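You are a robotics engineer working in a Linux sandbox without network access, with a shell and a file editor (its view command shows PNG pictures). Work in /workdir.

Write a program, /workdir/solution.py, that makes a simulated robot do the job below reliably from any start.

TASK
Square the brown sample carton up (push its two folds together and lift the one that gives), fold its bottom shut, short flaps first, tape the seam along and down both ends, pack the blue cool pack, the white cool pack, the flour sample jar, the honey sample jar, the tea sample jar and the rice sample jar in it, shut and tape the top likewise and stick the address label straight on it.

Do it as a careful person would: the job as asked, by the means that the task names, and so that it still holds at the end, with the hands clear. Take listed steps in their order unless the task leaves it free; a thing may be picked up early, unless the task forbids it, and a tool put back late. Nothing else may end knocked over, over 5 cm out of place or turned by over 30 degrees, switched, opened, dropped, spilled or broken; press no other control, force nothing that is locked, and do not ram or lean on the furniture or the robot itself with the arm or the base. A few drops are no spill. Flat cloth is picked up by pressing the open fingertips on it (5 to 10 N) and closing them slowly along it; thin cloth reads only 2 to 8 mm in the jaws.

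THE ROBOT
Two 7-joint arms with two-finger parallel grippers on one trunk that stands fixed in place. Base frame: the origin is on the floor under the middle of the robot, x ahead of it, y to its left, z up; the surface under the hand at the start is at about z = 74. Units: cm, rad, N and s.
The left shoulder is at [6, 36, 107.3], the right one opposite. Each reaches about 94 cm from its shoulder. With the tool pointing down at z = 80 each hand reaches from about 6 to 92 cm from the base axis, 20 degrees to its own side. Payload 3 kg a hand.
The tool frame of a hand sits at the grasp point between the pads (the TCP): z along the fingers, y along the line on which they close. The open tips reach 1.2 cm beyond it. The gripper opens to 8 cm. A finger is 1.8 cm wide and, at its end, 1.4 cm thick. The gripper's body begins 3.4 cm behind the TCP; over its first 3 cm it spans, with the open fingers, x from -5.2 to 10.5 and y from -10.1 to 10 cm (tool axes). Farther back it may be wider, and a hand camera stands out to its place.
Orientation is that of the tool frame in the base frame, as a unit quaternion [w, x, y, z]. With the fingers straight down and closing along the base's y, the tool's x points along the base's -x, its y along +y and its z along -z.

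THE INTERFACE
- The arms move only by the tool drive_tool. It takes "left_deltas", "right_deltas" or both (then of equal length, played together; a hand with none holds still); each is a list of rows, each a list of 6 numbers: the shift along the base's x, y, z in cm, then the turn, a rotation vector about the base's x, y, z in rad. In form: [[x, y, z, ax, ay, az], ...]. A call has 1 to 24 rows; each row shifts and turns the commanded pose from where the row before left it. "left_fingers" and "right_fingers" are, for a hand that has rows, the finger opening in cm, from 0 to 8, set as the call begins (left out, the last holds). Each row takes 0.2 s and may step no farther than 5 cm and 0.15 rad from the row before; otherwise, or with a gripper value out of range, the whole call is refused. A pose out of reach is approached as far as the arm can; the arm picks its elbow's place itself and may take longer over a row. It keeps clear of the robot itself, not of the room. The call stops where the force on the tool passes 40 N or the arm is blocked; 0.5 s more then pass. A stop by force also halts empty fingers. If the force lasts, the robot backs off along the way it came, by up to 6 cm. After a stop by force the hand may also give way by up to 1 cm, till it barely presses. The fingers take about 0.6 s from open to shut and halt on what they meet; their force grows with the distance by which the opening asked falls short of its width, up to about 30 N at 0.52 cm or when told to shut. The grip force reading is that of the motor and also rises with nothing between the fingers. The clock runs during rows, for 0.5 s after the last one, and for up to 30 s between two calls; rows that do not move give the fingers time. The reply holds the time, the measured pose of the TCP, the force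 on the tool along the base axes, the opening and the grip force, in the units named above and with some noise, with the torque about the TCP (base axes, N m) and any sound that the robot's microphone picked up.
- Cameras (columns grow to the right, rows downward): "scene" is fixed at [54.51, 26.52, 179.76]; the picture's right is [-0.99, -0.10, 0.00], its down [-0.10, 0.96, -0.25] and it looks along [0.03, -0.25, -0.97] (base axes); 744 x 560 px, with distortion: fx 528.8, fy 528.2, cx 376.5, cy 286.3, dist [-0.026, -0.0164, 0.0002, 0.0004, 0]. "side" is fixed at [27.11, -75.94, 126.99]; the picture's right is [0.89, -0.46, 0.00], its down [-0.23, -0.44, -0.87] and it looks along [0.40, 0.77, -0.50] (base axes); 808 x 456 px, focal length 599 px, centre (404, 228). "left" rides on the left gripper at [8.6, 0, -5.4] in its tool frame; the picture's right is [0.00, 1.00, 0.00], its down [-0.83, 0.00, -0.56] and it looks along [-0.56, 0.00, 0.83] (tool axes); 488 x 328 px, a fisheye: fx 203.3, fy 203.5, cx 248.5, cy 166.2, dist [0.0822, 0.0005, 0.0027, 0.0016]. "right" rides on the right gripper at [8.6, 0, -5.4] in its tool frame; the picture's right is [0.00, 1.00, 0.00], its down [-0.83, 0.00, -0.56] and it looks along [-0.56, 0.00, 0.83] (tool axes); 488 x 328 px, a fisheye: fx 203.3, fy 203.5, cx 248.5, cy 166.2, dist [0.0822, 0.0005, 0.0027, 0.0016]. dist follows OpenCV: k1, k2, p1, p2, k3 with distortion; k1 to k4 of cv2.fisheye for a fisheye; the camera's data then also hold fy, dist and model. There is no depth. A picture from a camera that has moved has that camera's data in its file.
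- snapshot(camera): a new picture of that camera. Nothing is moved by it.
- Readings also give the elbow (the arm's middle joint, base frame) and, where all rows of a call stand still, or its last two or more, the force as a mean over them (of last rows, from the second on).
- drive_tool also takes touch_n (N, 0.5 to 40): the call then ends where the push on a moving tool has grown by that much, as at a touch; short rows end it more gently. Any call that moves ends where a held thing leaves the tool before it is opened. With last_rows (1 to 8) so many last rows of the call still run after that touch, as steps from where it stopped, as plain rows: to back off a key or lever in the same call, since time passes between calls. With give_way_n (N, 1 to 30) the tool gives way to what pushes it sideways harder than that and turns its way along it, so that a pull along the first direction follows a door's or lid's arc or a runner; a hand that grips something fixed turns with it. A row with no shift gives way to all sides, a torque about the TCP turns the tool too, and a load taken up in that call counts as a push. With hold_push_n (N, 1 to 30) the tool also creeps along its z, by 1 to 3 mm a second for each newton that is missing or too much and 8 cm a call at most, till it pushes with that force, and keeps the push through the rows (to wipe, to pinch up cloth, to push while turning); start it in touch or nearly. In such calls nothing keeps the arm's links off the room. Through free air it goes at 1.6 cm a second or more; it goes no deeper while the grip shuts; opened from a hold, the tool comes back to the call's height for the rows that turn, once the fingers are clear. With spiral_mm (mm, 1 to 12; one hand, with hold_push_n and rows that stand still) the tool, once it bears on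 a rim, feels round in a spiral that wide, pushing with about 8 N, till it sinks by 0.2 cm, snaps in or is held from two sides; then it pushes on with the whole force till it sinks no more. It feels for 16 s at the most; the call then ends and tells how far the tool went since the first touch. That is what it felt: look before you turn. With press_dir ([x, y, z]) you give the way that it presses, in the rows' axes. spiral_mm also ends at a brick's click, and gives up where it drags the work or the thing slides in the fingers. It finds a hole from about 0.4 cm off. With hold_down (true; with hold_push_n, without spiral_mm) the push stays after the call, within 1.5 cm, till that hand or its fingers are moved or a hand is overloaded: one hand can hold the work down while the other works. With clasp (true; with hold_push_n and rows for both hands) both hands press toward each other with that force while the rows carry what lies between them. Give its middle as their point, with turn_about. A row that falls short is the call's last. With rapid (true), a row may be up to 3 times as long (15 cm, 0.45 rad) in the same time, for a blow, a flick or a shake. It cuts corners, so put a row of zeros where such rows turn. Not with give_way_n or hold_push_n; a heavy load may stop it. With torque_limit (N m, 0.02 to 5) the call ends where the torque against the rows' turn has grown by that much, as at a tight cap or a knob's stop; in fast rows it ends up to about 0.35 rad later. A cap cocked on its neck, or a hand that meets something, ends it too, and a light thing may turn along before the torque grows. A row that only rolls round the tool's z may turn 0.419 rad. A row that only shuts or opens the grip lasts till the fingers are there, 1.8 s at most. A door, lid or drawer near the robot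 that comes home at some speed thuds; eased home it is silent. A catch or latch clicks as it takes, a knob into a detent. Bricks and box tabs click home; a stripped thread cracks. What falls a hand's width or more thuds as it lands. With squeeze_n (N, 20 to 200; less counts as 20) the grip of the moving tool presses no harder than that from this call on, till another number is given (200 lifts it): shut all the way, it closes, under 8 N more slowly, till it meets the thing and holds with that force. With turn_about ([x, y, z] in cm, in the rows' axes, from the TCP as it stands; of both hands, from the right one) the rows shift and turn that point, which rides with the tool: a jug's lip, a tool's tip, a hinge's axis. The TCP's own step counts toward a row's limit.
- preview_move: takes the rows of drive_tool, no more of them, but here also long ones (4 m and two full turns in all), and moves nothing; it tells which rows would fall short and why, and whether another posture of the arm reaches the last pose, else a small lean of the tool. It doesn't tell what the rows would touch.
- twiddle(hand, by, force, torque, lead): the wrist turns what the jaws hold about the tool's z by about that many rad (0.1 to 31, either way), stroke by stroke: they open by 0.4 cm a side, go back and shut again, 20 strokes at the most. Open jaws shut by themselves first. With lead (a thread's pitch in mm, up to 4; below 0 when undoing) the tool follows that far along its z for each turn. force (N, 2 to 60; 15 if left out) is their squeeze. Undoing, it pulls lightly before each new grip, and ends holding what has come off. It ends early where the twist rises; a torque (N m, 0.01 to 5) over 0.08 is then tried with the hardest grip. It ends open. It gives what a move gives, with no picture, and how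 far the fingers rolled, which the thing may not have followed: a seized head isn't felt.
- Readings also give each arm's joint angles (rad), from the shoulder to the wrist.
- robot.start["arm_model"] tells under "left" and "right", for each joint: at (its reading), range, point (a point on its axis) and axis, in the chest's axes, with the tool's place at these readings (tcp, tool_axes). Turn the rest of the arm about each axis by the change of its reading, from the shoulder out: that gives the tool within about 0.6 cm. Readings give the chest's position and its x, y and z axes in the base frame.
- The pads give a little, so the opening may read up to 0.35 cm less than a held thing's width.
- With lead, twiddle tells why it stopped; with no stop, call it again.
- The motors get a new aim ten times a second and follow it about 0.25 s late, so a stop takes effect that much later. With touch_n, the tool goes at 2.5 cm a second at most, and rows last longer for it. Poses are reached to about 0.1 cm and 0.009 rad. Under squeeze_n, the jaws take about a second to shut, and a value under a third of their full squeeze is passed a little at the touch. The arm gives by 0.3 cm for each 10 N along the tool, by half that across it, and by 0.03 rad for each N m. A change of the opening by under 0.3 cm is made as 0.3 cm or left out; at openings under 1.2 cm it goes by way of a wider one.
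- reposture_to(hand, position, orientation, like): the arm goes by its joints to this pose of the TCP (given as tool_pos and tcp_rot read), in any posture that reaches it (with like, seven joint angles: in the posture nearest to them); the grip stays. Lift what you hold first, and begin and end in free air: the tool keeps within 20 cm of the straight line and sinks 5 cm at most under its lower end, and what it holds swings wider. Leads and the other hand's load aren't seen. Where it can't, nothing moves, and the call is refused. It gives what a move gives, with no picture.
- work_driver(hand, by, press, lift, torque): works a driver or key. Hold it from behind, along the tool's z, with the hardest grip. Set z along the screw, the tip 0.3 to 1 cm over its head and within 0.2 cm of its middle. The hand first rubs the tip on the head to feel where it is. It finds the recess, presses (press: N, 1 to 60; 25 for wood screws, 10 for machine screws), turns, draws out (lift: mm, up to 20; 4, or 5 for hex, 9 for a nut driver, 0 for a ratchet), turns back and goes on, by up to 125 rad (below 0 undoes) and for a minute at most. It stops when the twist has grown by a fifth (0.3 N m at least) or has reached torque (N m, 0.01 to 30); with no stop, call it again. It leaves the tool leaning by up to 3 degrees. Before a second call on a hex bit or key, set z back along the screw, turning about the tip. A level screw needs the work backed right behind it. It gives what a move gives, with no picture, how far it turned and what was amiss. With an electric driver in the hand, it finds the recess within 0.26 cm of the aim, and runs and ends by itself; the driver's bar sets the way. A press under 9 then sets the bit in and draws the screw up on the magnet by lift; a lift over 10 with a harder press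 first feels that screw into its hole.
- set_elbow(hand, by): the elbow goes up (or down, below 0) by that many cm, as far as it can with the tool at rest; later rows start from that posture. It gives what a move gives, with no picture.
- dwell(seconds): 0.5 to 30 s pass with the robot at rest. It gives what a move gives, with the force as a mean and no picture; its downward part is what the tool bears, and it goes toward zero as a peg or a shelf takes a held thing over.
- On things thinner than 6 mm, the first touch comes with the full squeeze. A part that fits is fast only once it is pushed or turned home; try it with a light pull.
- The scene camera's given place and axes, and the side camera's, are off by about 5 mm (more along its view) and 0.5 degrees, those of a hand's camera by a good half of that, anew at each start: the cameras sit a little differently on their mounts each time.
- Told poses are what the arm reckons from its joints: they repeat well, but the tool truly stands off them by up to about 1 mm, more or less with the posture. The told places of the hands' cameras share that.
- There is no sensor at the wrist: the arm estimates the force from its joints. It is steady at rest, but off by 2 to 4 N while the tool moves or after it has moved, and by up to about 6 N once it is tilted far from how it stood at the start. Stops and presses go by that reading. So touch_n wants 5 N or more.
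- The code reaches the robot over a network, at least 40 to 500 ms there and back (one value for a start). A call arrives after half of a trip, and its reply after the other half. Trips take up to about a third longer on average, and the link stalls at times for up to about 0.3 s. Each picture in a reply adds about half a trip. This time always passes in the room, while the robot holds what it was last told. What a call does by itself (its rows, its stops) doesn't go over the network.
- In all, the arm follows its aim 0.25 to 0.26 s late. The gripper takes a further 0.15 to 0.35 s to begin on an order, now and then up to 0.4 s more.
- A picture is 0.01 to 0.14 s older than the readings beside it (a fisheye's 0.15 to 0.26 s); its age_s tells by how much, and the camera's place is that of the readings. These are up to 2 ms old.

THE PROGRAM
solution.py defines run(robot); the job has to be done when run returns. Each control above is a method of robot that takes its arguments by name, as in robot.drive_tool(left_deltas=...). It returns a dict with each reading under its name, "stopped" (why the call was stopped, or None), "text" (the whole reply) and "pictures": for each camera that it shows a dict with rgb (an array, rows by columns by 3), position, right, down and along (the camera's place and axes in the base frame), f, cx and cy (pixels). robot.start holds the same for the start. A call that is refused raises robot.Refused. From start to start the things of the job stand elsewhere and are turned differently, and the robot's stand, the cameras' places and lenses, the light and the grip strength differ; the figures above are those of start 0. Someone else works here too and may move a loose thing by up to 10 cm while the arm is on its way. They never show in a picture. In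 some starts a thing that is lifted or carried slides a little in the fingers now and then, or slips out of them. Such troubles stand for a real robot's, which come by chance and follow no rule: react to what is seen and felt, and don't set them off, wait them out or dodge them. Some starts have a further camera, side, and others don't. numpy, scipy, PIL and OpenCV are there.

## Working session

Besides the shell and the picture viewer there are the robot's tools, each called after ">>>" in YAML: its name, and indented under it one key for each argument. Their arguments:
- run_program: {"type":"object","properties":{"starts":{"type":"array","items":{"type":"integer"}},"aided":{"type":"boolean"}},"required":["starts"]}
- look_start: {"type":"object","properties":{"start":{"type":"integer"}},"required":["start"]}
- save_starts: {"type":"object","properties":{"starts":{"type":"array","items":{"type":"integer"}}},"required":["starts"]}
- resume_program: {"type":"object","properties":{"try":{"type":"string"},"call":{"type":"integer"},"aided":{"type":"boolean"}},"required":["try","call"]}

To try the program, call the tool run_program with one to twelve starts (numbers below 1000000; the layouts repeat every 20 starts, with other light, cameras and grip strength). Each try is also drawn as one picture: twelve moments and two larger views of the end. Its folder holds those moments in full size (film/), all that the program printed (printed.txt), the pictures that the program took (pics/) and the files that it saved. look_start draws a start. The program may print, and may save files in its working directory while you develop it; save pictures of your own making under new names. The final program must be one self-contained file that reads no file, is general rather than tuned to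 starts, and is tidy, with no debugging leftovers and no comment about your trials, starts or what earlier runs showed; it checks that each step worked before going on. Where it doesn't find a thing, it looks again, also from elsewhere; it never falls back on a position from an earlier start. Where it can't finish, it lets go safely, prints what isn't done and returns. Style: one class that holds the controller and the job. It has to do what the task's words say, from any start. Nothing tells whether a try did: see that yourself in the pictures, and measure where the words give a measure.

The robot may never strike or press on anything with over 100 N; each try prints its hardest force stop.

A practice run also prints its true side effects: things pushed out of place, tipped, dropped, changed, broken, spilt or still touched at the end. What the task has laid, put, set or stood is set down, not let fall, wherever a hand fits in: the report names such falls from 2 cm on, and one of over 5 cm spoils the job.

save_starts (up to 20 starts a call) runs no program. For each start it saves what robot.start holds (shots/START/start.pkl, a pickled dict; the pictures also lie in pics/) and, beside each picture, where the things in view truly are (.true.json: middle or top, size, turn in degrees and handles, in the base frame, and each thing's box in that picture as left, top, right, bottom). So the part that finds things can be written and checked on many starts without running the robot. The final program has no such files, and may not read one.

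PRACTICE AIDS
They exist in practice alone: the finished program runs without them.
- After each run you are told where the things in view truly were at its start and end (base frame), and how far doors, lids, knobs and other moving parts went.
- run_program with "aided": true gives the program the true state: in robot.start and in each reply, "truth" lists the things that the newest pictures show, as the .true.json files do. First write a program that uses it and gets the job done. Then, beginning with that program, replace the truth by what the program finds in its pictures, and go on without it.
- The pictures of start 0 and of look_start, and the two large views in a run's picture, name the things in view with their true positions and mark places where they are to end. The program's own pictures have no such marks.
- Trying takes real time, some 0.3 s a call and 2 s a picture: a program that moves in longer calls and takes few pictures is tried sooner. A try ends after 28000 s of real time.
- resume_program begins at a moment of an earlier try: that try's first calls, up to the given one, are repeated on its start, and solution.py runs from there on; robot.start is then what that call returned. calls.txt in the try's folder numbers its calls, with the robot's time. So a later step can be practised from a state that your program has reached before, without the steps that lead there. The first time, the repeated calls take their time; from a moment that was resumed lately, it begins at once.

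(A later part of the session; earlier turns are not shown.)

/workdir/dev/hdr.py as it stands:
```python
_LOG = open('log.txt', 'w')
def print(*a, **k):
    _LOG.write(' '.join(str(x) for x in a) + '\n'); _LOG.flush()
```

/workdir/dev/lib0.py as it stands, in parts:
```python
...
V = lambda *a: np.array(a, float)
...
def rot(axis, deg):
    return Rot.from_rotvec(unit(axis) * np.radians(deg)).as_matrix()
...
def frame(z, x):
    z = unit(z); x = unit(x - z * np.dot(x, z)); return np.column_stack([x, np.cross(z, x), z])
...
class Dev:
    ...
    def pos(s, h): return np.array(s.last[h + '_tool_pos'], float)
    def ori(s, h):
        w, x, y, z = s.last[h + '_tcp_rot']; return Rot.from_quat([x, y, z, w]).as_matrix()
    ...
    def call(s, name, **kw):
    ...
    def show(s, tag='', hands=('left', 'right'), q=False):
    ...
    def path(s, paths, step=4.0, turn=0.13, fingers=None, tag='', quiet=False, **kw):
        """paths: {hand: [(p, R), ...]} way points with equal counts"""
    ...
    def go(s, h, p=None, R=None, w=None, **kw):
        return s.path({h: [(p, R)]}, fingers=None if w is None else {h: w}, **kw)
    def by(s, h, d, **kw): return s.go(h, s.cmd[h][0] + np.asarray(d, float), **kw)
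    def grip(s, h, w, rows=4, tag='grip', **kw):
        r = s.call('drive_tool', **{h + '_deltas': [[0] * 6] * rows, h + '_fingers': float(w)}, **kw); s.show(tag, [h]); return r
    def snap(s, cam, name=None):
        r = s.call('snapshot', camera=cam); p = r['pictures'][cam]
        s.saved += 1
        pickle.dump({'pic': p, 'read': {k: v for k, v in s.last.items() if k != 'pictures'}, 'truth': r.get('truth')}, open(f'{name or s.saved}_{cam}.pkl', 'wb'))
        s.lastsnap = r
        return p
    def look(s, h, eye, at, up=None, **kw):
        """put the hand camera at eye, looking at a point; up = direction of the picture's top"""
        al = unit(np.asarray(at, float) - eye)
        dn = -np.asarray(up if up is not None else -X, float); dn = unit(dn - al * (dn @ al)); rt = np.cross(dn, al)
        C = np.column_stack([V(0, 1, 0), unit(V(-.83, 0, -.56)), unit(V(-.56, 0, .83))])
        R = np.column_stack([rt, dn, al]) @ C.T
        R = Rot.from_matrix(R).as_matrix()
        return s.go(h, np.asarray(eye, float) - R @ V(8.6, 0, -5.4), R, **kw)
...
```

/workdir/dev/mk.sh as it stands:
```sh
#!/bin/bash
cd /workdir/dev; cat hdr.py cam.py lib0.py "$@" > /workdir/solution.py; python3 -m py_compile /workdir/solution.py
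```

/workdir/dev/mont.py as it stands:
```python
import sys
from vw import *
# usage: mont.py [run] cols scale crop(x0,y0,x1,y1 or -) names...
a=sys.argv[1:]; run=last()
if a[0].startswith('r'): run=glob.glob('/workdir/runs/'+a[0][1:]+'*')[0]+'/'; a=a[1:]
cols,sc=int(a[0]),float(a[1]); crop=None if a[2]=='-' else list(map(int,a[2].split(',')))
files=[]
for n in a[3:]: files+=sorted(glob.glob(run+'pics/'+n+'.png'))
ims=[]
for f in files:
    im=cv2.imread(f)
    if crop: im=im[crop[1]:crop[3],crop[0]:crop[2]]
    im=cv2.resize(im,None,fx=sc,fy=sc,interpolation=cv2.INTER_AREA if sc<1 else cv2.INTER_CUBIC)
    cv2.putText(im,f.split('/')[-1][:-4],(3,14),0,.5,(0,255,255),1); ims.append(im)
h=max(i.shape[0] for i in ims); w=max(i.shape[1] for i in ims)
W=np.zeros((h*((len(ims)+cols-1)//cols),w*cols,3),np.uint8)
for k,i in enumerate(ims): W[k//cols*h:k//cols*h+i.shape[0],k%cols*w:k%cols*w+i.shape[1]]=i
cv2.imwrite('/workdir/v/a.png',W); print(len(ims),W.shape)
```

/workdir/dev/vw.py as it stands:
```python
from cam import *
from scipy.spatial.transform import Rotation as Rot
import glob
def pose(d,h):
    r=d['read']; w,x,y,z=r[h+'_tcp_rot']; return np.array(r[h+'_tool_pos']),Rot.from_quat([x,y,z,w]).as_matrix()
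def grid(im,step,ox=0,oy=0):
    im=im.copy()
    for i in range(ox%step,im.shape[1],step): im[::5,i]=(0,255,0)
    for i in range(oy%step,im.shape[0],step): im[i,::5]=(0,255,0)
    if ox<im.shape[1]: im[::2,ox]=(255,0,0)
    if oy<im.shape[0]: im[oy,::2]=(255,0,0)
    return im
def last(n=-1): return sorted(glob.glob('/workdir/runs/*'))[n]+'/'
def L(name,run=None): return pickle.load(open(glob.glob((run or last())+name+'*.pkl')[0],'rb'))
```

View /workdir/v/a.png

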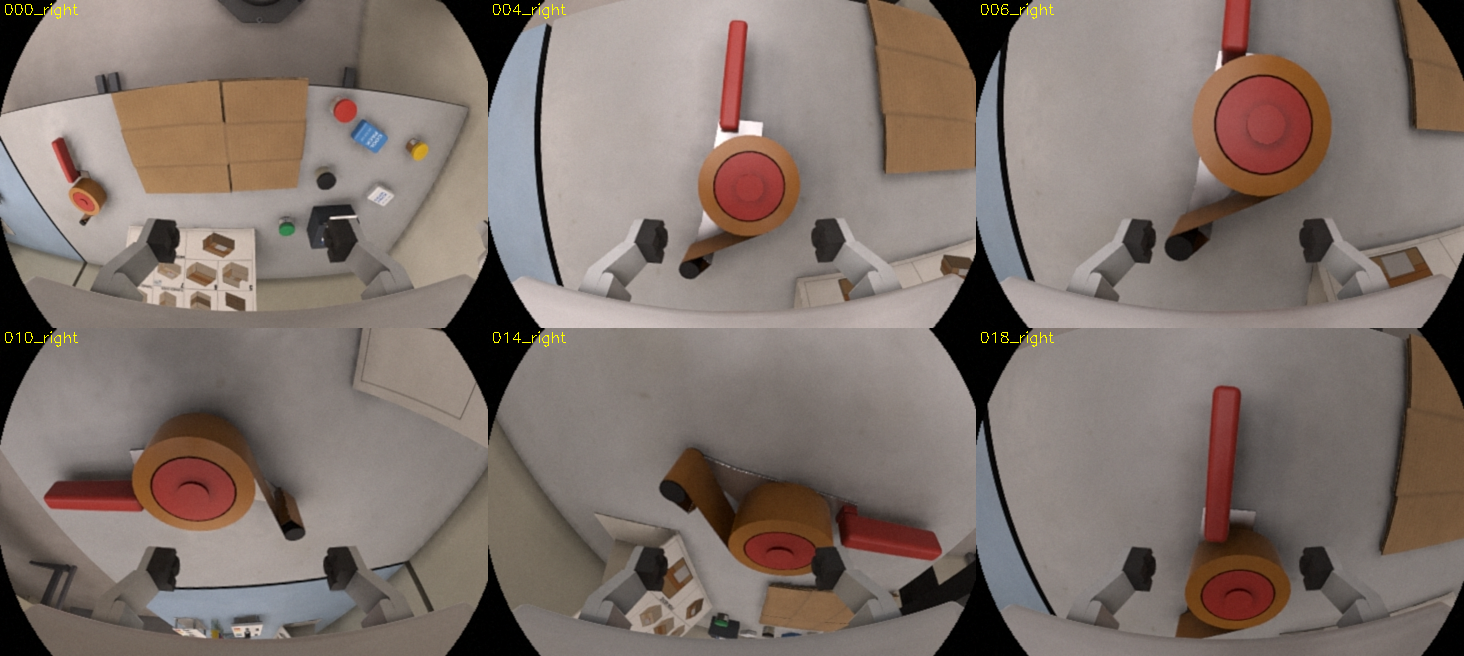

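```bash
cd /workdir/dev; cat > g1.py <<'E'
def run(robot):
    s = Dev(robot); s.keys = ()
    def gt(tag=''):
        for t in s.last['truth']:
            if 'gun' in t['name'] or 'tape' in t['name']:
                p, R = s.pos('right'), s.ori('right')
                print('   G', tag, {k: v for k, v in t.items() if k not in ('box', 'name','size')}, 'in tool c', (R.T @ (np.array(t['centre']) - p)).round(2), 'h', (R.T @ (np.array(t['handles'][0]) - p)).round(2) if 'handles' in t else '')
    u = rot(Z, 10) @ X; v = np.cross(Z, u); h = V(60.9, -52.1, 76.9) - 9.28 * u - 1.81 * v
    beta = 30
    R = rot(v, -beta) @ frame(-Z, -u)
    p = h + 3.0 * u
    s.go('right', p + 14 * Z, R, w=6)
    s.snap('right'); s.snap('side'); gt()
    s.go('right', p, step=2); s.call('dwell', seconds=1); s.show('before')
    s.grip('right', 0, rows=6); gt()
    s.by('right', V(0, 0, 4), step=.5); s.call('dwell', seconds=2); s.show('lifted'); gt()
    s.snap('right'); s.snap('side')
    s.by('right', V(0, 0, 20), step=2); s.call('dwell', seconds=2); s.show('lifted'); s.snap('side'); gt()
    G = np.column_stack([u, v, Z]); Rg = G.T @ R; pg = G.T @ (p - h)
    def gun(roller, sd, al):
        a = np.radians(al); uu = -np.cos(a) * sd - np.sin(a) * Z; vv = -np.sin(a) * sd + np.cos(a) * Z
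        M = np.column_stack([uu, vv, np.cross(uu, vv)])
        return roller + M @ (pg - V(23.26, -3.08, 0)), M @ Rg
    s.path({'right': [gun(V(68, -25, 86), -X, 30)]}, step=2, turn=.1, tag='upright'); s.show(q=True)
    s.snap('side'); s.snap('scene'); s.snap('right'); gt()
    s.look('left', V(66, -5, 90), V(68, -25, 84), up=Z); s.snap('left'); gt()
E
./mk.sh g1.py
```

```text
(no output)
```

>>> run_program:
  starts: [9]
  aided: true

```text
start 9: the program ran to its end; ended at 27 s after 19 calls; force stops 0; side effects: out gun is still touched; out label is still touched; picture: runs/013_start9/film.png
truly, at the start (base frame, cm): brown sample carton middle [59.0, -8.5, 74.2], turned -90.0 degrees; blue cool pack middle [45.9, 35.7, 75.2], turned -120.0 degrees; brown sample carton inside top [54.5, -8.5, 82.8], turned -90.0 degrees; white cool pack middle [57.3, 36.7, 75.2], turned -44.0 degrees; flour sample jar middle [48.5, 10.0, 76.0], turned -102.0 degrees; honey sample jar middle [44.9, 18.2, 76.0], turned 13.0 degrees; tea sample jar middle [57.0, 10.0, 76.0], turned -75.0 degrees; rice sample jar middle [44.9, 26.5, 76.0], turned 106.0 degrees; address label middle [72.0, 16.5, 81.5], turned -90.0 degrees; brown sample carton left bottom flap middle [50.0, -5.0, 74.9], turned to 0.0 degrees (shut 90.0, open 0.0); brown sample carton front bottom flap middle [49.6, -8.5, 74.2], turned to 0.0 degrees (shut 90.0, open 0.0); brown sample carton left wall middle [59.0, -5.0, 74.9], turned to 2.0 degrees (shut 90.0, open 0.0); brown sample carton back bottom flap middle [49.6, -25.5, 75.2], turned to 0.0 degrees (shut 90.0, open 0.0); brown sample carton left top flap middle [68.0, -5.0, 74.9], turned to 0.0 degrees (shut 90.0, open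 0.0); brown sample carton back wall middle [59.0, -25.5, 75.2], turned to 178.0 degrees (shut 90.0, open 0.0); brown sample carton front top flap middle [68.4, -8.5, 74.2], turned to 0.0 degrees (shut 90.0, open 0.0)
truly, at the end (base frame, cm): blue cool pack middle [45.9, 35.7, 75.2], turned -120.0 degrees; brown sample carton inside top [54.5, -8.5, 82.8], turned -90.0 degrees; white cool pack middle [57.3, 36.7, 75.2], turned -44.0 degrees; flour sample jar middle [48.5, 10.0, 76.0], turned -102.0 degrees; honey sample jar middle [44.9, 18.2, 76.0], turned 13.0 degrees; tea sample jar middle [57.0, 10.0, 76.0], turned -75.0 degrees; rice sample jar middle [44.9, 26.5, 76.0], turned 106.0 degrees; address label middle [72.0, 16.5, 81.5], turned -90.0 degrees; red tape gun middle [58.2, -25.1, 97.1], turned 1.0 degrees; brown sample carton left wall middle [59.0, -5.0, 74.9], turned to 2.0 degrees (shut 90.0, open 0.0); brown sample carton left top flap middle [68.0, -5.0, 74.9], turned to 0.0 degrees (shut 90.0, open 0.0); brown sample carton front top flap middle [68.4, -8.5, 74.2], turned to 0.0 degrees (shut 90.0, open 0.0); brown sample carton left bottom flap middle [50.0, -5.0, 74.9], turned to 0.0 degrees (shut 90.0, open 0.0); brown sample carton front bottom flap middle [49.6, -8.5, 74.2], turned to 0.0 degrees (shut 90.0, open 0.0); brown sample carton back wall middle [59.0, -25.5, 75.2], turned to 178.0 degrees (shut 90.0, open 0.0); brown sample carton back top flap middle [68.4, -25.5, 75.2], turned to 0.0 degrees (shut 90.0, open 0.0)
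truly, parts that move: brown sample carton left bottom flap turns from 90 (shut) to 0 (open) degrees: 0 at the start, 0 to 0 on the way, 0 at the end; brown sample carton front bottom flap turns from 90 (shut) to 0 (open) degrees: 0 at the start, 0 to 0 on the way, 0 at the end; brown sample carton left wall turns from 90 (shut) to 0 (open) degrees: 2 at the start, 2 to 2 on the way, 2 at the end; brown sample carton back bottom flap turns from 90 (shut) to 0 (open) degrees: 0 at the start, 0 to 0 on the way, 0 at the end; brown sample carton left top flap turns from 90 (shut) to 0 (open) degrees: 0 at the start, 0 to 0 on the way, 0 at the end; brown sample carton back wall turns from 90 (shut) to 0 (open) degrees: 178 at the start, 178 to 178 on the way, 178 at the end; brown sample carton front top flap turns from 90 (shut) to 0 (open) degrees: 0 at the start, 0 to 0 on the way, 0 at the end; brown sample carton right wall turns from 90 (shut) to 0 (open) degrees: 2 at the start, 2 to 2 on the way, 2 at the end
```

```bash
cd /workdir/dev; ./lg 330; python3 mont.py 3 .8 - '*'
```

```text
/workdir/runs/013_start9/
[1] 3s  R[54.94,-55.02,90.84] F[0,0,0] w6.01 C[59.0,-8.5,74.2]y-90t0
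   G  {'centre': [60.9, -52.1, 76.9], 'yaw': 10.0, 'tilt': 0, 'foot_top_z': [74.0, 79.8], 'handles': [[52.0, -55.4, 76.9]]} in tool c [ 1.39  1.82 15.27] h [ 9.49  0.12 10.63]
[4] 6s  R[54.97,-55.02,76.81] F[0,0,1] w6.01 C[59.0,-8.5,74.2]y-90t0
[5] 7s before L[45.18,26.41,99.43] F[-1,-1,2] w7.99 R[54.97,-55.02,76.84] F[0,0,1] w6.01 C[59.0,-8.5,74.2]y-90t0
[6] 9s grip R[54.97,-55.01,76.84] F[1,1,1] w2.18 C[59.0,-8.5,74.2]y-90t0
   G  {'centre': [60.9, -52.2, 76.9], 'yaw': 10.0, 'tilt': 0, 'foot_top_z': [74.0, 79.8], 'handles': [[52.0, -55.5, 76.9]]} in tool c [-5.5   1.74  3.13] h [ 2.57  0.03 -1.56]
[7] 12s  R[54.97,-55.0,80.81] F[0,0,-3] w2.18 C[59.0,-8.5,74.2]y-90t0
[8] 14s lifted L[45.19,26.41,99.43] F[-2,-1,3] w7.99 R[54.98,-55.02,80.82] F[0,0,-3] w2.18 C[59.0,-8.5,74.2]y-90t0
   G  {'centre': [60.9, -52.2, 80.8], 'yaw': 10.0, 'tilt': 0, 'foot_top_z': [77.8, 83.8], 'handles': [[52.0, -55.5, 80.9]]} in tool c [-5.47  1.77  3.16] h [ 2.58  0.04 -1.57]
[11] 17s  R[54.96,-55.01,100.85] F[-1,-1,-4] w2.18 C[59.0,-8.5,74.2]y-90t0
[12] 19s lifted L[45.18,26.41,99.43] F[-1,-1,3] w7.99 R[54.96,-55.02,100.82] F[-1,-1,-4] w2.18 C[59.0,-8.5,74.2]y-90t0
   G  {'centre': [60.9, -52.2, 100.8], 'yaw': 10.0, 'tilt': 1, 'foot_top_z': [97.7, 103.9], 'handles': [[52.0, -55.5, 100.9]]} in tool c [-5.49  1.76  3.16] h [ 2.56  0.03 -1.56]
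[14] 23s upright R[51.92,-25.06,98.81] F[-1,-1,-4] w2.18 C[59.0,-8.5,74.2]y-90t0
[14] 23s  L[45.2,26.42,99.42] F[-1,0,3] w7.99 q[0.1,-0.3,0.1,2.6,0.0,0.8,0.2] R[51.92,-25.06,98.81] F[-1,-1,-4] w2.18 q[0.5,-0.1,-0.6,2.6,1.7,1.1,-0.6] C[59.0,-8.5,74.2]y-90t0
   G  {'centre': [58.3, -25.0, 97.1], 'yaw': 1.0, 'tilt': 91, 'foot_top_z': [84.0, 110.2], 'handles': [[49.3, -25.2, 100.3]]} in tool c [-5.5   1.69  3.24] h [ 2.54 -0.01 -1.62]
[18] 27s  L[63.29,-5.81,86.37] F[-1,-1,5] w7.99 C[59.0,-8.5,74.2]y-90t0
     | the left wrist leant on something,up to 41 N
     | stopped in row 17 (left hand): the arm was blocked (hand on something outside); the commanded pose is now the measured one
   G  {'centre': [58.2, -25.1, 97.1], 'yaw': 1.0, 'tilt': 91, 'foot_top_z': [84.0, 110.2], 'handles': [[49.2, -25.2, 100.3]]} in tool c [-5.49  1.66  3.21] h [ 2.6  -0.04 -1.58]
13 (2240, 1938, 3)
```

```bash
cd /workdir/dev; python3 mont.py 2 .9 - '01[4-9]*'
```

```text
2 (410, 1454, 3)
```

View /workdir/v/a.png

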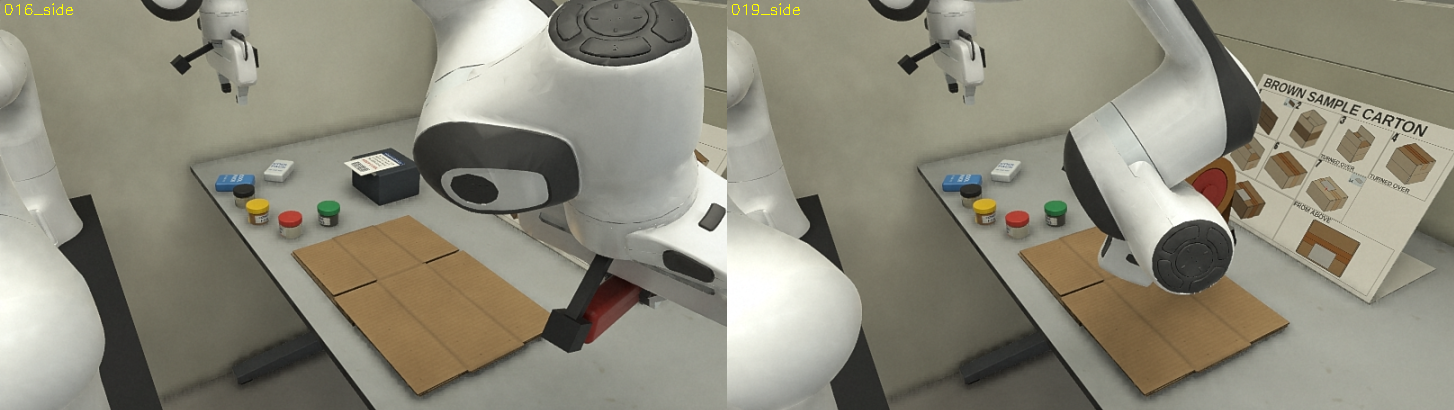

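```bash
cd /workdir/dev; ls ../runs/013_start9/pics | tr '\n' ' '; cat ../runs/013_start9/calls.txt | cut -c1-100 | tail -8; python3 mont.py 3 1 - '02*'
```

```text
000_left.json 000_left.png 000_right.json 000_right.png 000_scene.json 000_scene.png 000_side.json 000_side.png 002_right.json 002_right.png 003_side.json 003_side.png 011_right.json 011_right.png 012_side.json 012_side.png 016_side.json 016_side.png 019_side.json 019_side.png 020_scene.json 020_scene.png 021_right.json 021_right.png 023_left.json 023_left.png 12 19.3 s dwell
13 19.4 s snapshot
14 23.3 s drive_tool
15 23.4 s snapshot
16 23.5 s snapshot
17 23.6 s snapshot
18 27.4 s drive_tool
19 27.4 s snapshot
3 (560, 2232, 3)
```

View /workdir/v/a.png

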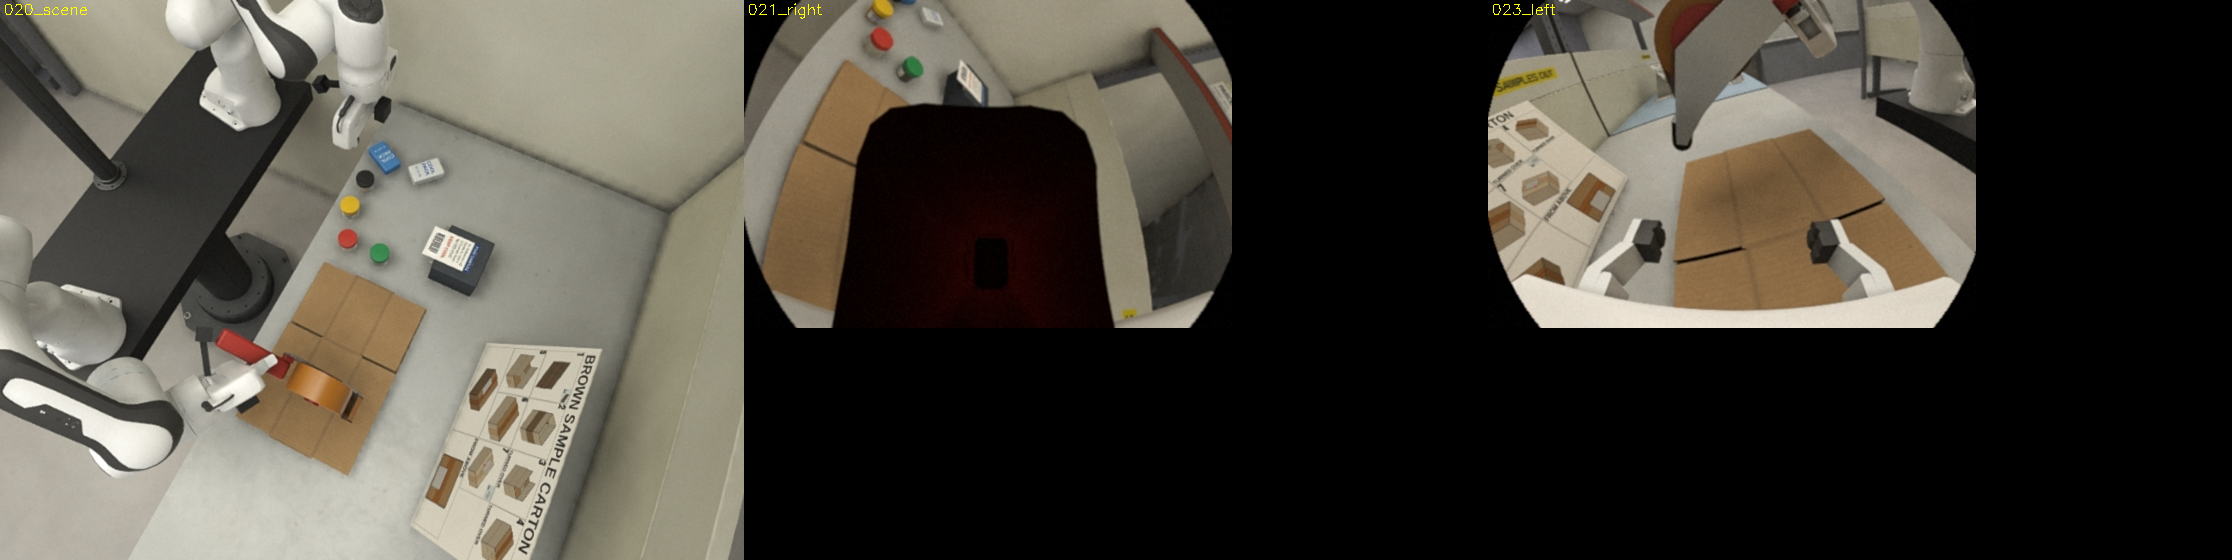

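```bash
cd /workdir/dev; cat > g2.py <<'E'
def run(robot):
    s = Dev(robot); s.keys = ()
    def gt(tag=''):
        for t in s.last['truth']:
            if 'gun' in t['name'] or 'tape' in t['name']:
                p, R = s.pos('right'), s.ori('right')
                print('   G', tag, t['name'], 'in tool c', (R.T @ (np.array(t['centre']) - p)).round(2), 'h', (R.T @ (np.array(t['handles'][0]) - p)).round(2) if 'handles' in t else t, 'T', s.last['right_wrist_torque'])
    u = rot(Z, 10) @ X; v = np.cross(Z, u); h = V(60.9, -52.1, 76.9) - 9.28 * u - 1.81 * v
    beta = 30
    R = rot(v, -beta) @ frame(-Z, -u)
    p = h + 3.0 * u
    G = np.column_stack([u, v, Z]); Rg = G.T @ R; pg = G.T @ (p - h)
    def gun(roller, al, sd=-X):
        a = np.radians(al); uu = -np.cos(a) * sd - np.sin(a) * Z; vv = -np.sin(a) * sd + np.cos(a) * Z
        M = np.column_stack([uu, vv, np.cross(uu, vv)])
        return roller + M @ (pg - V(23.26, -3.08, 0)), M @ Rg
    RL = rot(X, -35) @ frame(-Z, Y)
    s.go('left', V(60, -8, 90), RL, w=0)
    s.go('left', V(60, -8, 77.5), RL)
    s.go('left', V(60, -8, 74), RL, touch_n=8)
    s.path({'right': [gun(V(70, -25, 78), 30)]}, step=2); s.snap('left'); gt()
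    for z in (77, 76.6, 76.3, 76, 75.7):
        s.path({'right': [gun(V(70, -25, z), 30)]}, step=.5, tag=f'z{z}'); gt()
    s.snap('left')
    for x in (69, 67, 63, 58):
        s.path({'right': [gun(V(x, -25, 75.7), 30)]}, step=.5, tag=f'x{x}'); gt()
    s.snap('left'); s.snap('scene')
    for al in (40, 50, 60, 70, 80, 90):
        s.path({'right': [gun(V(58, -25, 75.9), al)]}, turn=.05, tag=f'al{al}'); gt(); s.snap('left')
    s.path({'right': [gun(V(56, -25, 80), 90)]}, step=.5, tag=f'up'); gt(); s.snap('left'); s.snap('scene')
E
./mk.sh g2.py
```

```text
(no output)
```

>>> resume_program:
  try: "013_start9"
  call: 17
  aided: true

```text
start 9: the program ran to its end; ended at 54 s after 32 calls; force stops 0; side effects: out carton left is still touched; out gun is still touched; picture: runs/014_start9/film.png
truly, at the start (base frame, cm): brown sample carton middle [59.0, -8.5, 74.2], turned -90.0 degrees; blue cool pack middle [45.9, 35.7, 75.2], turned -120.0 degrees; brown sample carton inside top [54.5, -8.5, 82.8], turned -90.0 degrees; white cool pack middle [57.3, 36.7, 75.2], turned -44.0 degrees; flour sample jar middle [48.5, 10.0, 76.0], turned -102.0 degrees; honey sample jar middle [44.9, 18.2, 76.0], turned 13.0 degrees; tea sample jar middle [57.0, 10.0, 76.0], turned -75.0 degrees; rice sample jar middle [44.9, 26.5, 76.0], turned 106.0 degrees; address label middle [72.0, 16.5, 81.5], turned -90.0 degrees; brown sample carton left bottom flap middle [50.0, -5.0, 74.9], turned to 0.0 degrees (shut 90.0, open 0.0); brown sample carton front bottom flap middle [49.6, -8.5, 74.2], turned to 0.0 degrees (shut 90.0, open 0.0); brown sample carton left wall middle [59.0, -5.0, 74.9], turned to 2.0 degrees (shut 90.0, open 0.0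); brown sample carton back bottom flap middle [49.6, -25.5, 75.2], turned to 0.0 degrees (shut 90.0, open 0.0); brown sample carton left top flap middle [68.0, -5.0, 74.9], turned to 0.0 degrees (shut 90.0, open 0.0); brown sample carton back wall middle [59.0, -25.5, 75.2], turned to 178.0 degrees (shut 90.0, open 0.0); brown sample carton front top flap middle [68.4, -8.5, 74.2], turned to 0.0 degrees (shut 90.0, open 0.0)
truly, at the end (base frame, cm): brown sample carton middle [59.0, -8.5, 74.2], turned -90.0 degrees; blue cool pack middle [45.9, 35.7, 75.2], turned -120.0 degrees; brown sample carton inside top [54.6, -8.5, 82.8], turned -90.0 degrees; white cool pack middle [57.3, 36.7, 75.2], turned -44.0 degrees; flour sample jar middle [48.5, 10.0, 76.0], turned -102.0 degrees; honey sample jar middle [44.9, 18.2, 76.0], turned 13.0 degrees; tea sample jar middle [57.0, 10.0, 76.0], turned -75.0 degrees; rice sample jar middle [44.9, 26.5, 76.0], turned 106.0 degrees; address label middle [72.0, 16.5, 81.5], turned -90.0 degrees; brown sample carton left wall middle [59.1, -5.0, 74.9], turned to 2.0 degrees (shut 90.0, open 0.0); brown sample carton left top flap middle [68.1, -5.0, 74.9], turned to 0.0 degrees (shut 90.0, open 0.0); brown sample carton front top flap middle [68.4, -8.5, 74.2], turned to 0.0 degrees (shut 90.0, open 0.0); red tape gun middle [60.7, -25.0, 94.0], turned 115.0 degrees; brown sample carton left bottom flap middle [50.1, -5.0, 74.9], turned to 0.0 degrees (shut 90.0, open 0.0); brown sample carton front bottom flap middle [49.7, -8.5, 74.2], turned to 0.0 degrees (shut 90.0, open 0.0); brown sample carton back wall middle [59.0, -25.5, 75.2], turned to 178.0 degrees (shut 90.0, open 0.0)
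truly, parts that move: brown sample carton left bottom flap turns from 90 (shut) to 0 (open) degrees: 0 at the start, 0 to 0 on the way, 0 at the end; brown sample carton front bottom flap turns from 90 (shut) to 0 (open) degrees: 0 at the start, 0 to 0 on the way, 0 at the end; brown sample carton left wall turns from 90 (shut) to 0 (open) degrees: 2 at the start, 2 to 2 on the way, 2 at the end; brown sample carton back bottom flap turns from 90 (shut) to 0 (open) degrees: 0 at the start, 0 to 0 on the way, 0 at the end; brown sample carton left top flap turns from 90 (shut) to 0 (open) degrees: 0 at the start, 0 to 0 on the way, 0 at the end; brown sample carton back wall turns from 90 (shut) to 0 (open) degrees: 178 at the start, 178 to 178 on the way, 178 at the end; brown sample carton front top flap turns from 90 (shut) to 0 (open) degrees: 0 at the start, 0 to 0 on the way, 0 at the end; brown sample carton right wall turns from 90 (shut) to 0 (open) degrees: 2 at the start, 2 to 2 on the way, 2 at the end
```

```bash
cd /workdir/dev; ./lg 200; python3 mont.py 4 1.3 100,0,400,230 '*left'
```

```text
/workdir/runs/014_start9/
[1] 27s  L[59.95,-8.05,89.92] F[-2,0,2] w0.00 C[59.0,-8.5,74.2]y-90t0
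[2] 28s  L[60.04,-8.06,77.44] F[0,0,4] w0.00 C[59.0,-8.5,74.2]y-90t0
[3] 29s  L[59.98,-8.1,76.74] F[-1,0,5] w0.00 C[59.0,-8.5,74.2]y-90t0
     | stopped in row 1 (left hand): the force on the tool changed by as much as was asked; the commanded pose now lies on the row's line,as far along as th
[4] 31s  R[53.92,-24.97,90.7] F[0,0,-2] w2.18 C[59.0,-8.5,74.2]y-90t0
   G  red tape gun in tool c [-5.55  1.68  3.16] h [ 2.55  0.01 -1.62] T [-0.04, 0.43, -0.22]
[6] 32s z77 R[53.98,-25.05,89.74] F[-1,0,-3] w2.18 C[59.1,-8.5,74.2]y-90t0
   G  red tape gun in tool c [-5.47  1.63  3.22] h [ 2.54 -0.02 -1.52] T [-0.21, 0.48, -0.43]
[7] 33s z76.6 R[54.03,-24.99,89.46] F[-1,0,1] w2.18 C[59.1,-8.5,74.2]y-90t0
   G  red tape gun in tool c [-5.52  1.67  3.18] h [ 2.54 -0.03 -1.59] T [-0.19, 0.03, -0.34]
[8] 34s z76.3 R[54.01,-25.0,89.2] F[0,0,3] w2.18 C[59.1,-8.5,74.2]y-90t0
   G  red tape gun in tool c [-5.53  1.65  3.18] h [ 2.52 -0.02 -1.56] T [-0.19, -0.54, -0.47]
[9] 34s z76 R[53.96,-25.03,88.94] F[-2,-1,6] w2.18 C[59.1,-8.5,74.2]y-90t0
   G  red tape gun in tool c [-5.5   1.75  3.21] h [ 2.55 -0.05 -1.55] T [-0.03, -0.71, -0.26]
[10] 35s z75.7 R[53.98,-25.01,88.73] F[-2,-1,7] w2.21 C[59.1,-8.5,74.3]y-90t0
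   G  red tape gun in tool c [-5.46  1.81  3.15] h [ 2.57 -0.03 -1.58] T [-0.21, -1.03, -0.14]
[12] 36s x69 R[53.04,-24.99,88.65] F[0,-1,5] w2.21 C[59.1,-8.5,74.2]y-90t0
   G  red tape gun in tool c [-5.51  1.8   3.16] h [ 2.59 -0.07 -1.62] T [-0.09, -0.77, -0.34]
[13] 37s x67 R[51.03,-24.99,88.61] F[1,0,4] w2.21 C[59.1,-8.5,74.2]y-90t0
   G  red tape gun in tool c [-5.49  1.86  3.16] h [ 2.56 -0.13 -1.6 ] T [-0.03, -0.77, -0.21]
[14] 40s x63 R[47.01,-24.96,88.68] F[0,-1,3] w2.21 C[59.1,-8.5,74.2]y-90t0
   G  red tape gun in tool c [-5.47  1.78  3.11] h [ 2.54 -0.11 -1.62] T [0.13, -0.71, -0.35]
[15] 42s x58 R[41.99,-25.04,88.64] F[1,0,3] w2.21 C[59.1,-8.5,74.2]y-90t0
   G  red tape gun in tool c [-5.43  1.82  3.18] h [ 2.58 -0.06 -1.56] T [-0.03, -0.75, -0.12]
[18] 44s al40 R[44.45,-24.99,91.37] F[0,-1,3] w2.24 C[59.1,-8.5,74.2]y-90t0
   G  red tape gun in tool c [-5.43  2.01  3.14] h [ 2.53 -0.19 -1.6 ] T [-0.1, -0.35, -0.19]
[20] 45s al50 R[47.36,-25.02,93.52] F[-2,-2,4] w2.28 C[59.1,-8.5,74.2]y-90t0
   G  red tape gun in tool c [-5.37  2.08  3.11] h [ 2.55 -0.27 -1.56] T [0.13, -0.4, -0.15]
[22] 46s al60 R[50.48,-25.02,95.23] F[-1,-1,7] w2.31 C[59.1,-8.5,74.3]y-90t1
   G  red tape gun in tool c [-5.37  2.11  3.13] h [ 2.59 -0.25 -1.59] T [0.21, -0.43, -0.27]
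[24] 48s al70 R[54.03,-25.09,96.42] F[-2,-1,14] w2.31 C[59.1,-8.5,74.3]y-90t1
   G  red tape gun in tool c [-5.38  2.07  3.06] h [ 2.53 -0.27 -1.57] T [-0.13, -0.41, -0.22]
[26] 49s al80 R[57.68,-25.08,97.06] F[1,-2,17] w2.31 C[59.1,-8.5,74.4]y-90t1
   G  red tape gun in tool c [-5.37  2.04  3.06] h [ 2.58 -0.19 -1.61] T [0.17, -0.53, -0.12]
[28] 51s al90 R[61.16,-25.13,96.72] F[2,-2,15] w2.18 C[59.1,-8.5,74.4]y-90t1
   G  red tape gun in tool c [-5.36  1.71  3.11] h [ 2.59  0.   -1.68] T [0.13, 0.76, -0.05]
[30] 53s up R[59.07,-25.02,100.19] F[0,-1,-6] w2.18 C[59.0,-8.5,74.2]y-90t0
   G  red tape gun in tool c [-5.35  1.64  3.11] h [ 2.66  0.03 -1.62] T [0.36, 0.11, -0.25]
10 (897, 1560, 3)
```

View /workdir/v/a.png

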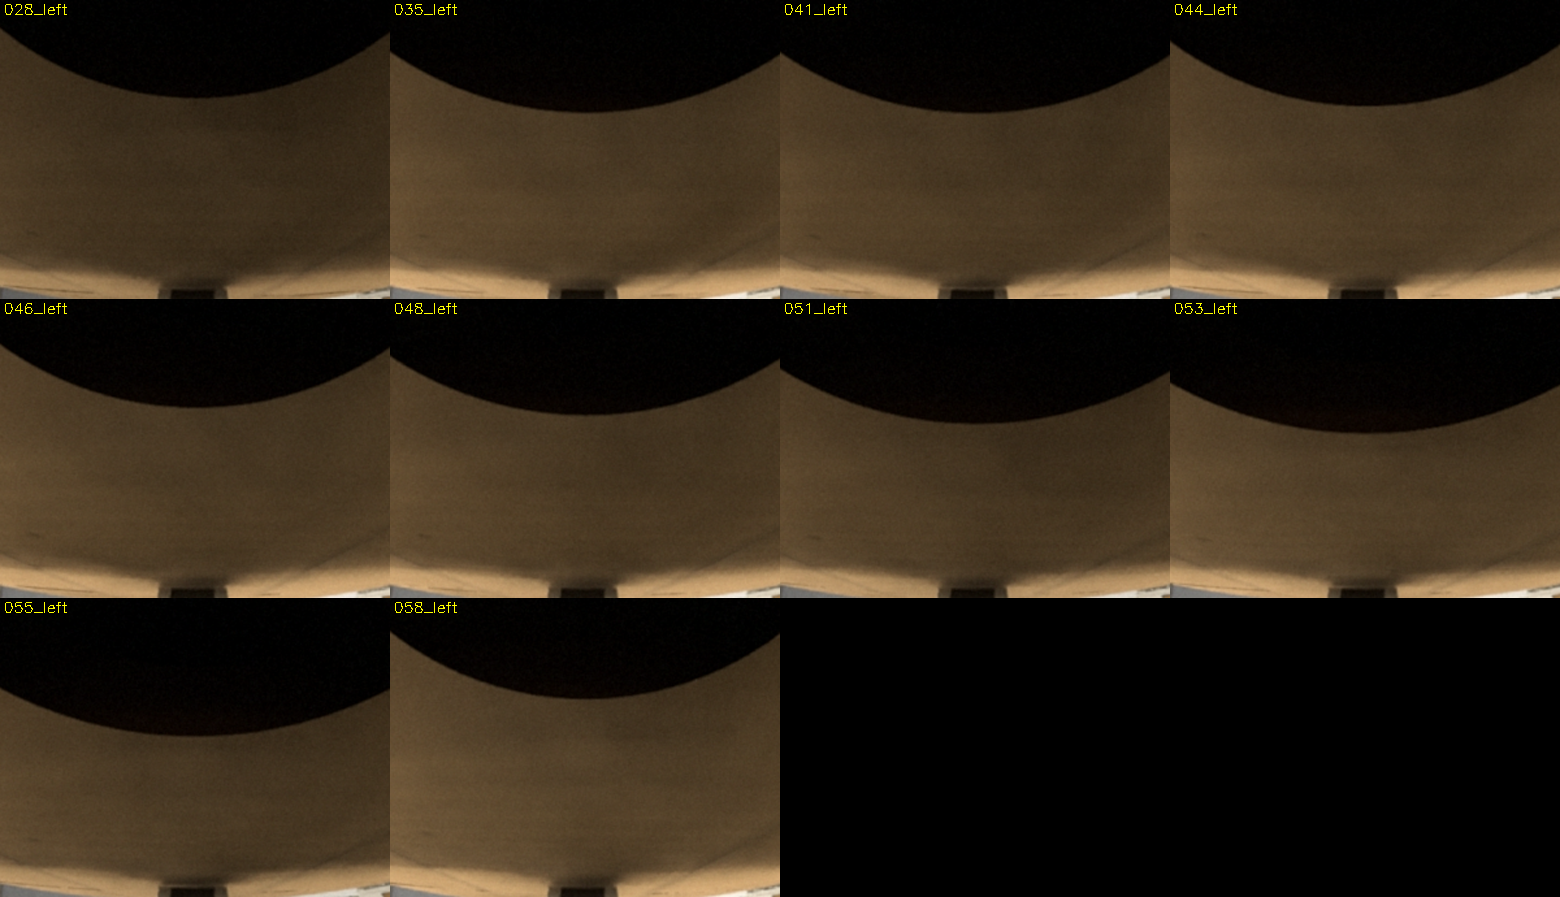

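```bash
cd /workdir/dev; python3 mont.py 2 2.5 180,240,460,500 '*scene'
```

```text
2 (650, 1400, 3)
```

View /workdir/v/a.png

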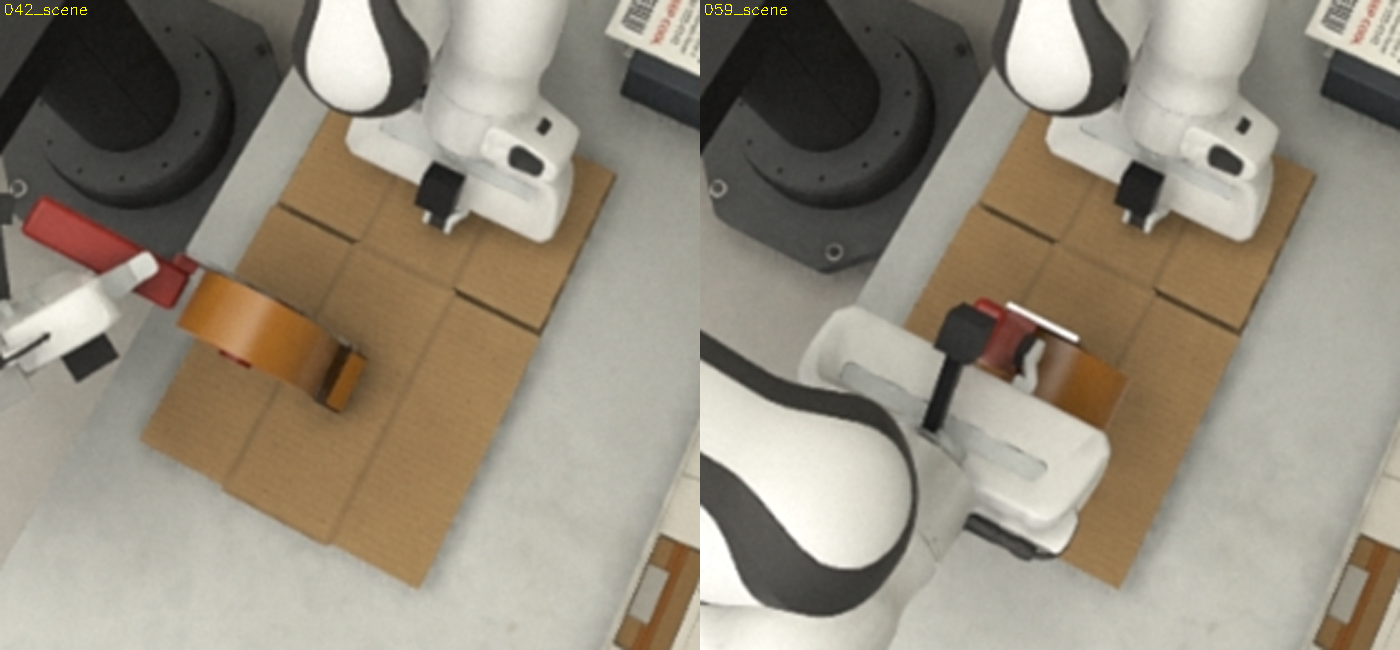

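```bash
cd /workdir/dev; python3 - <<'E'
import cv2,numpy as np
r='/workdir/runs/002_start2/pics/'
c=[('006_right',215,225),('010_right',280,170),('014_right',210,160),('004_right',215,250)]
ims=[cv2.resize(cv2.imread(r+n+'.png')[y-50:y+50,x-55:x+55],None,fx=4,fy=4,interpolation=cv2.INTER_CUBIC) for n,x,y in c]
cv2.imwrite('/workdir/v/a.png',np.hstack(ims))
E
```

```text
(no output)
```

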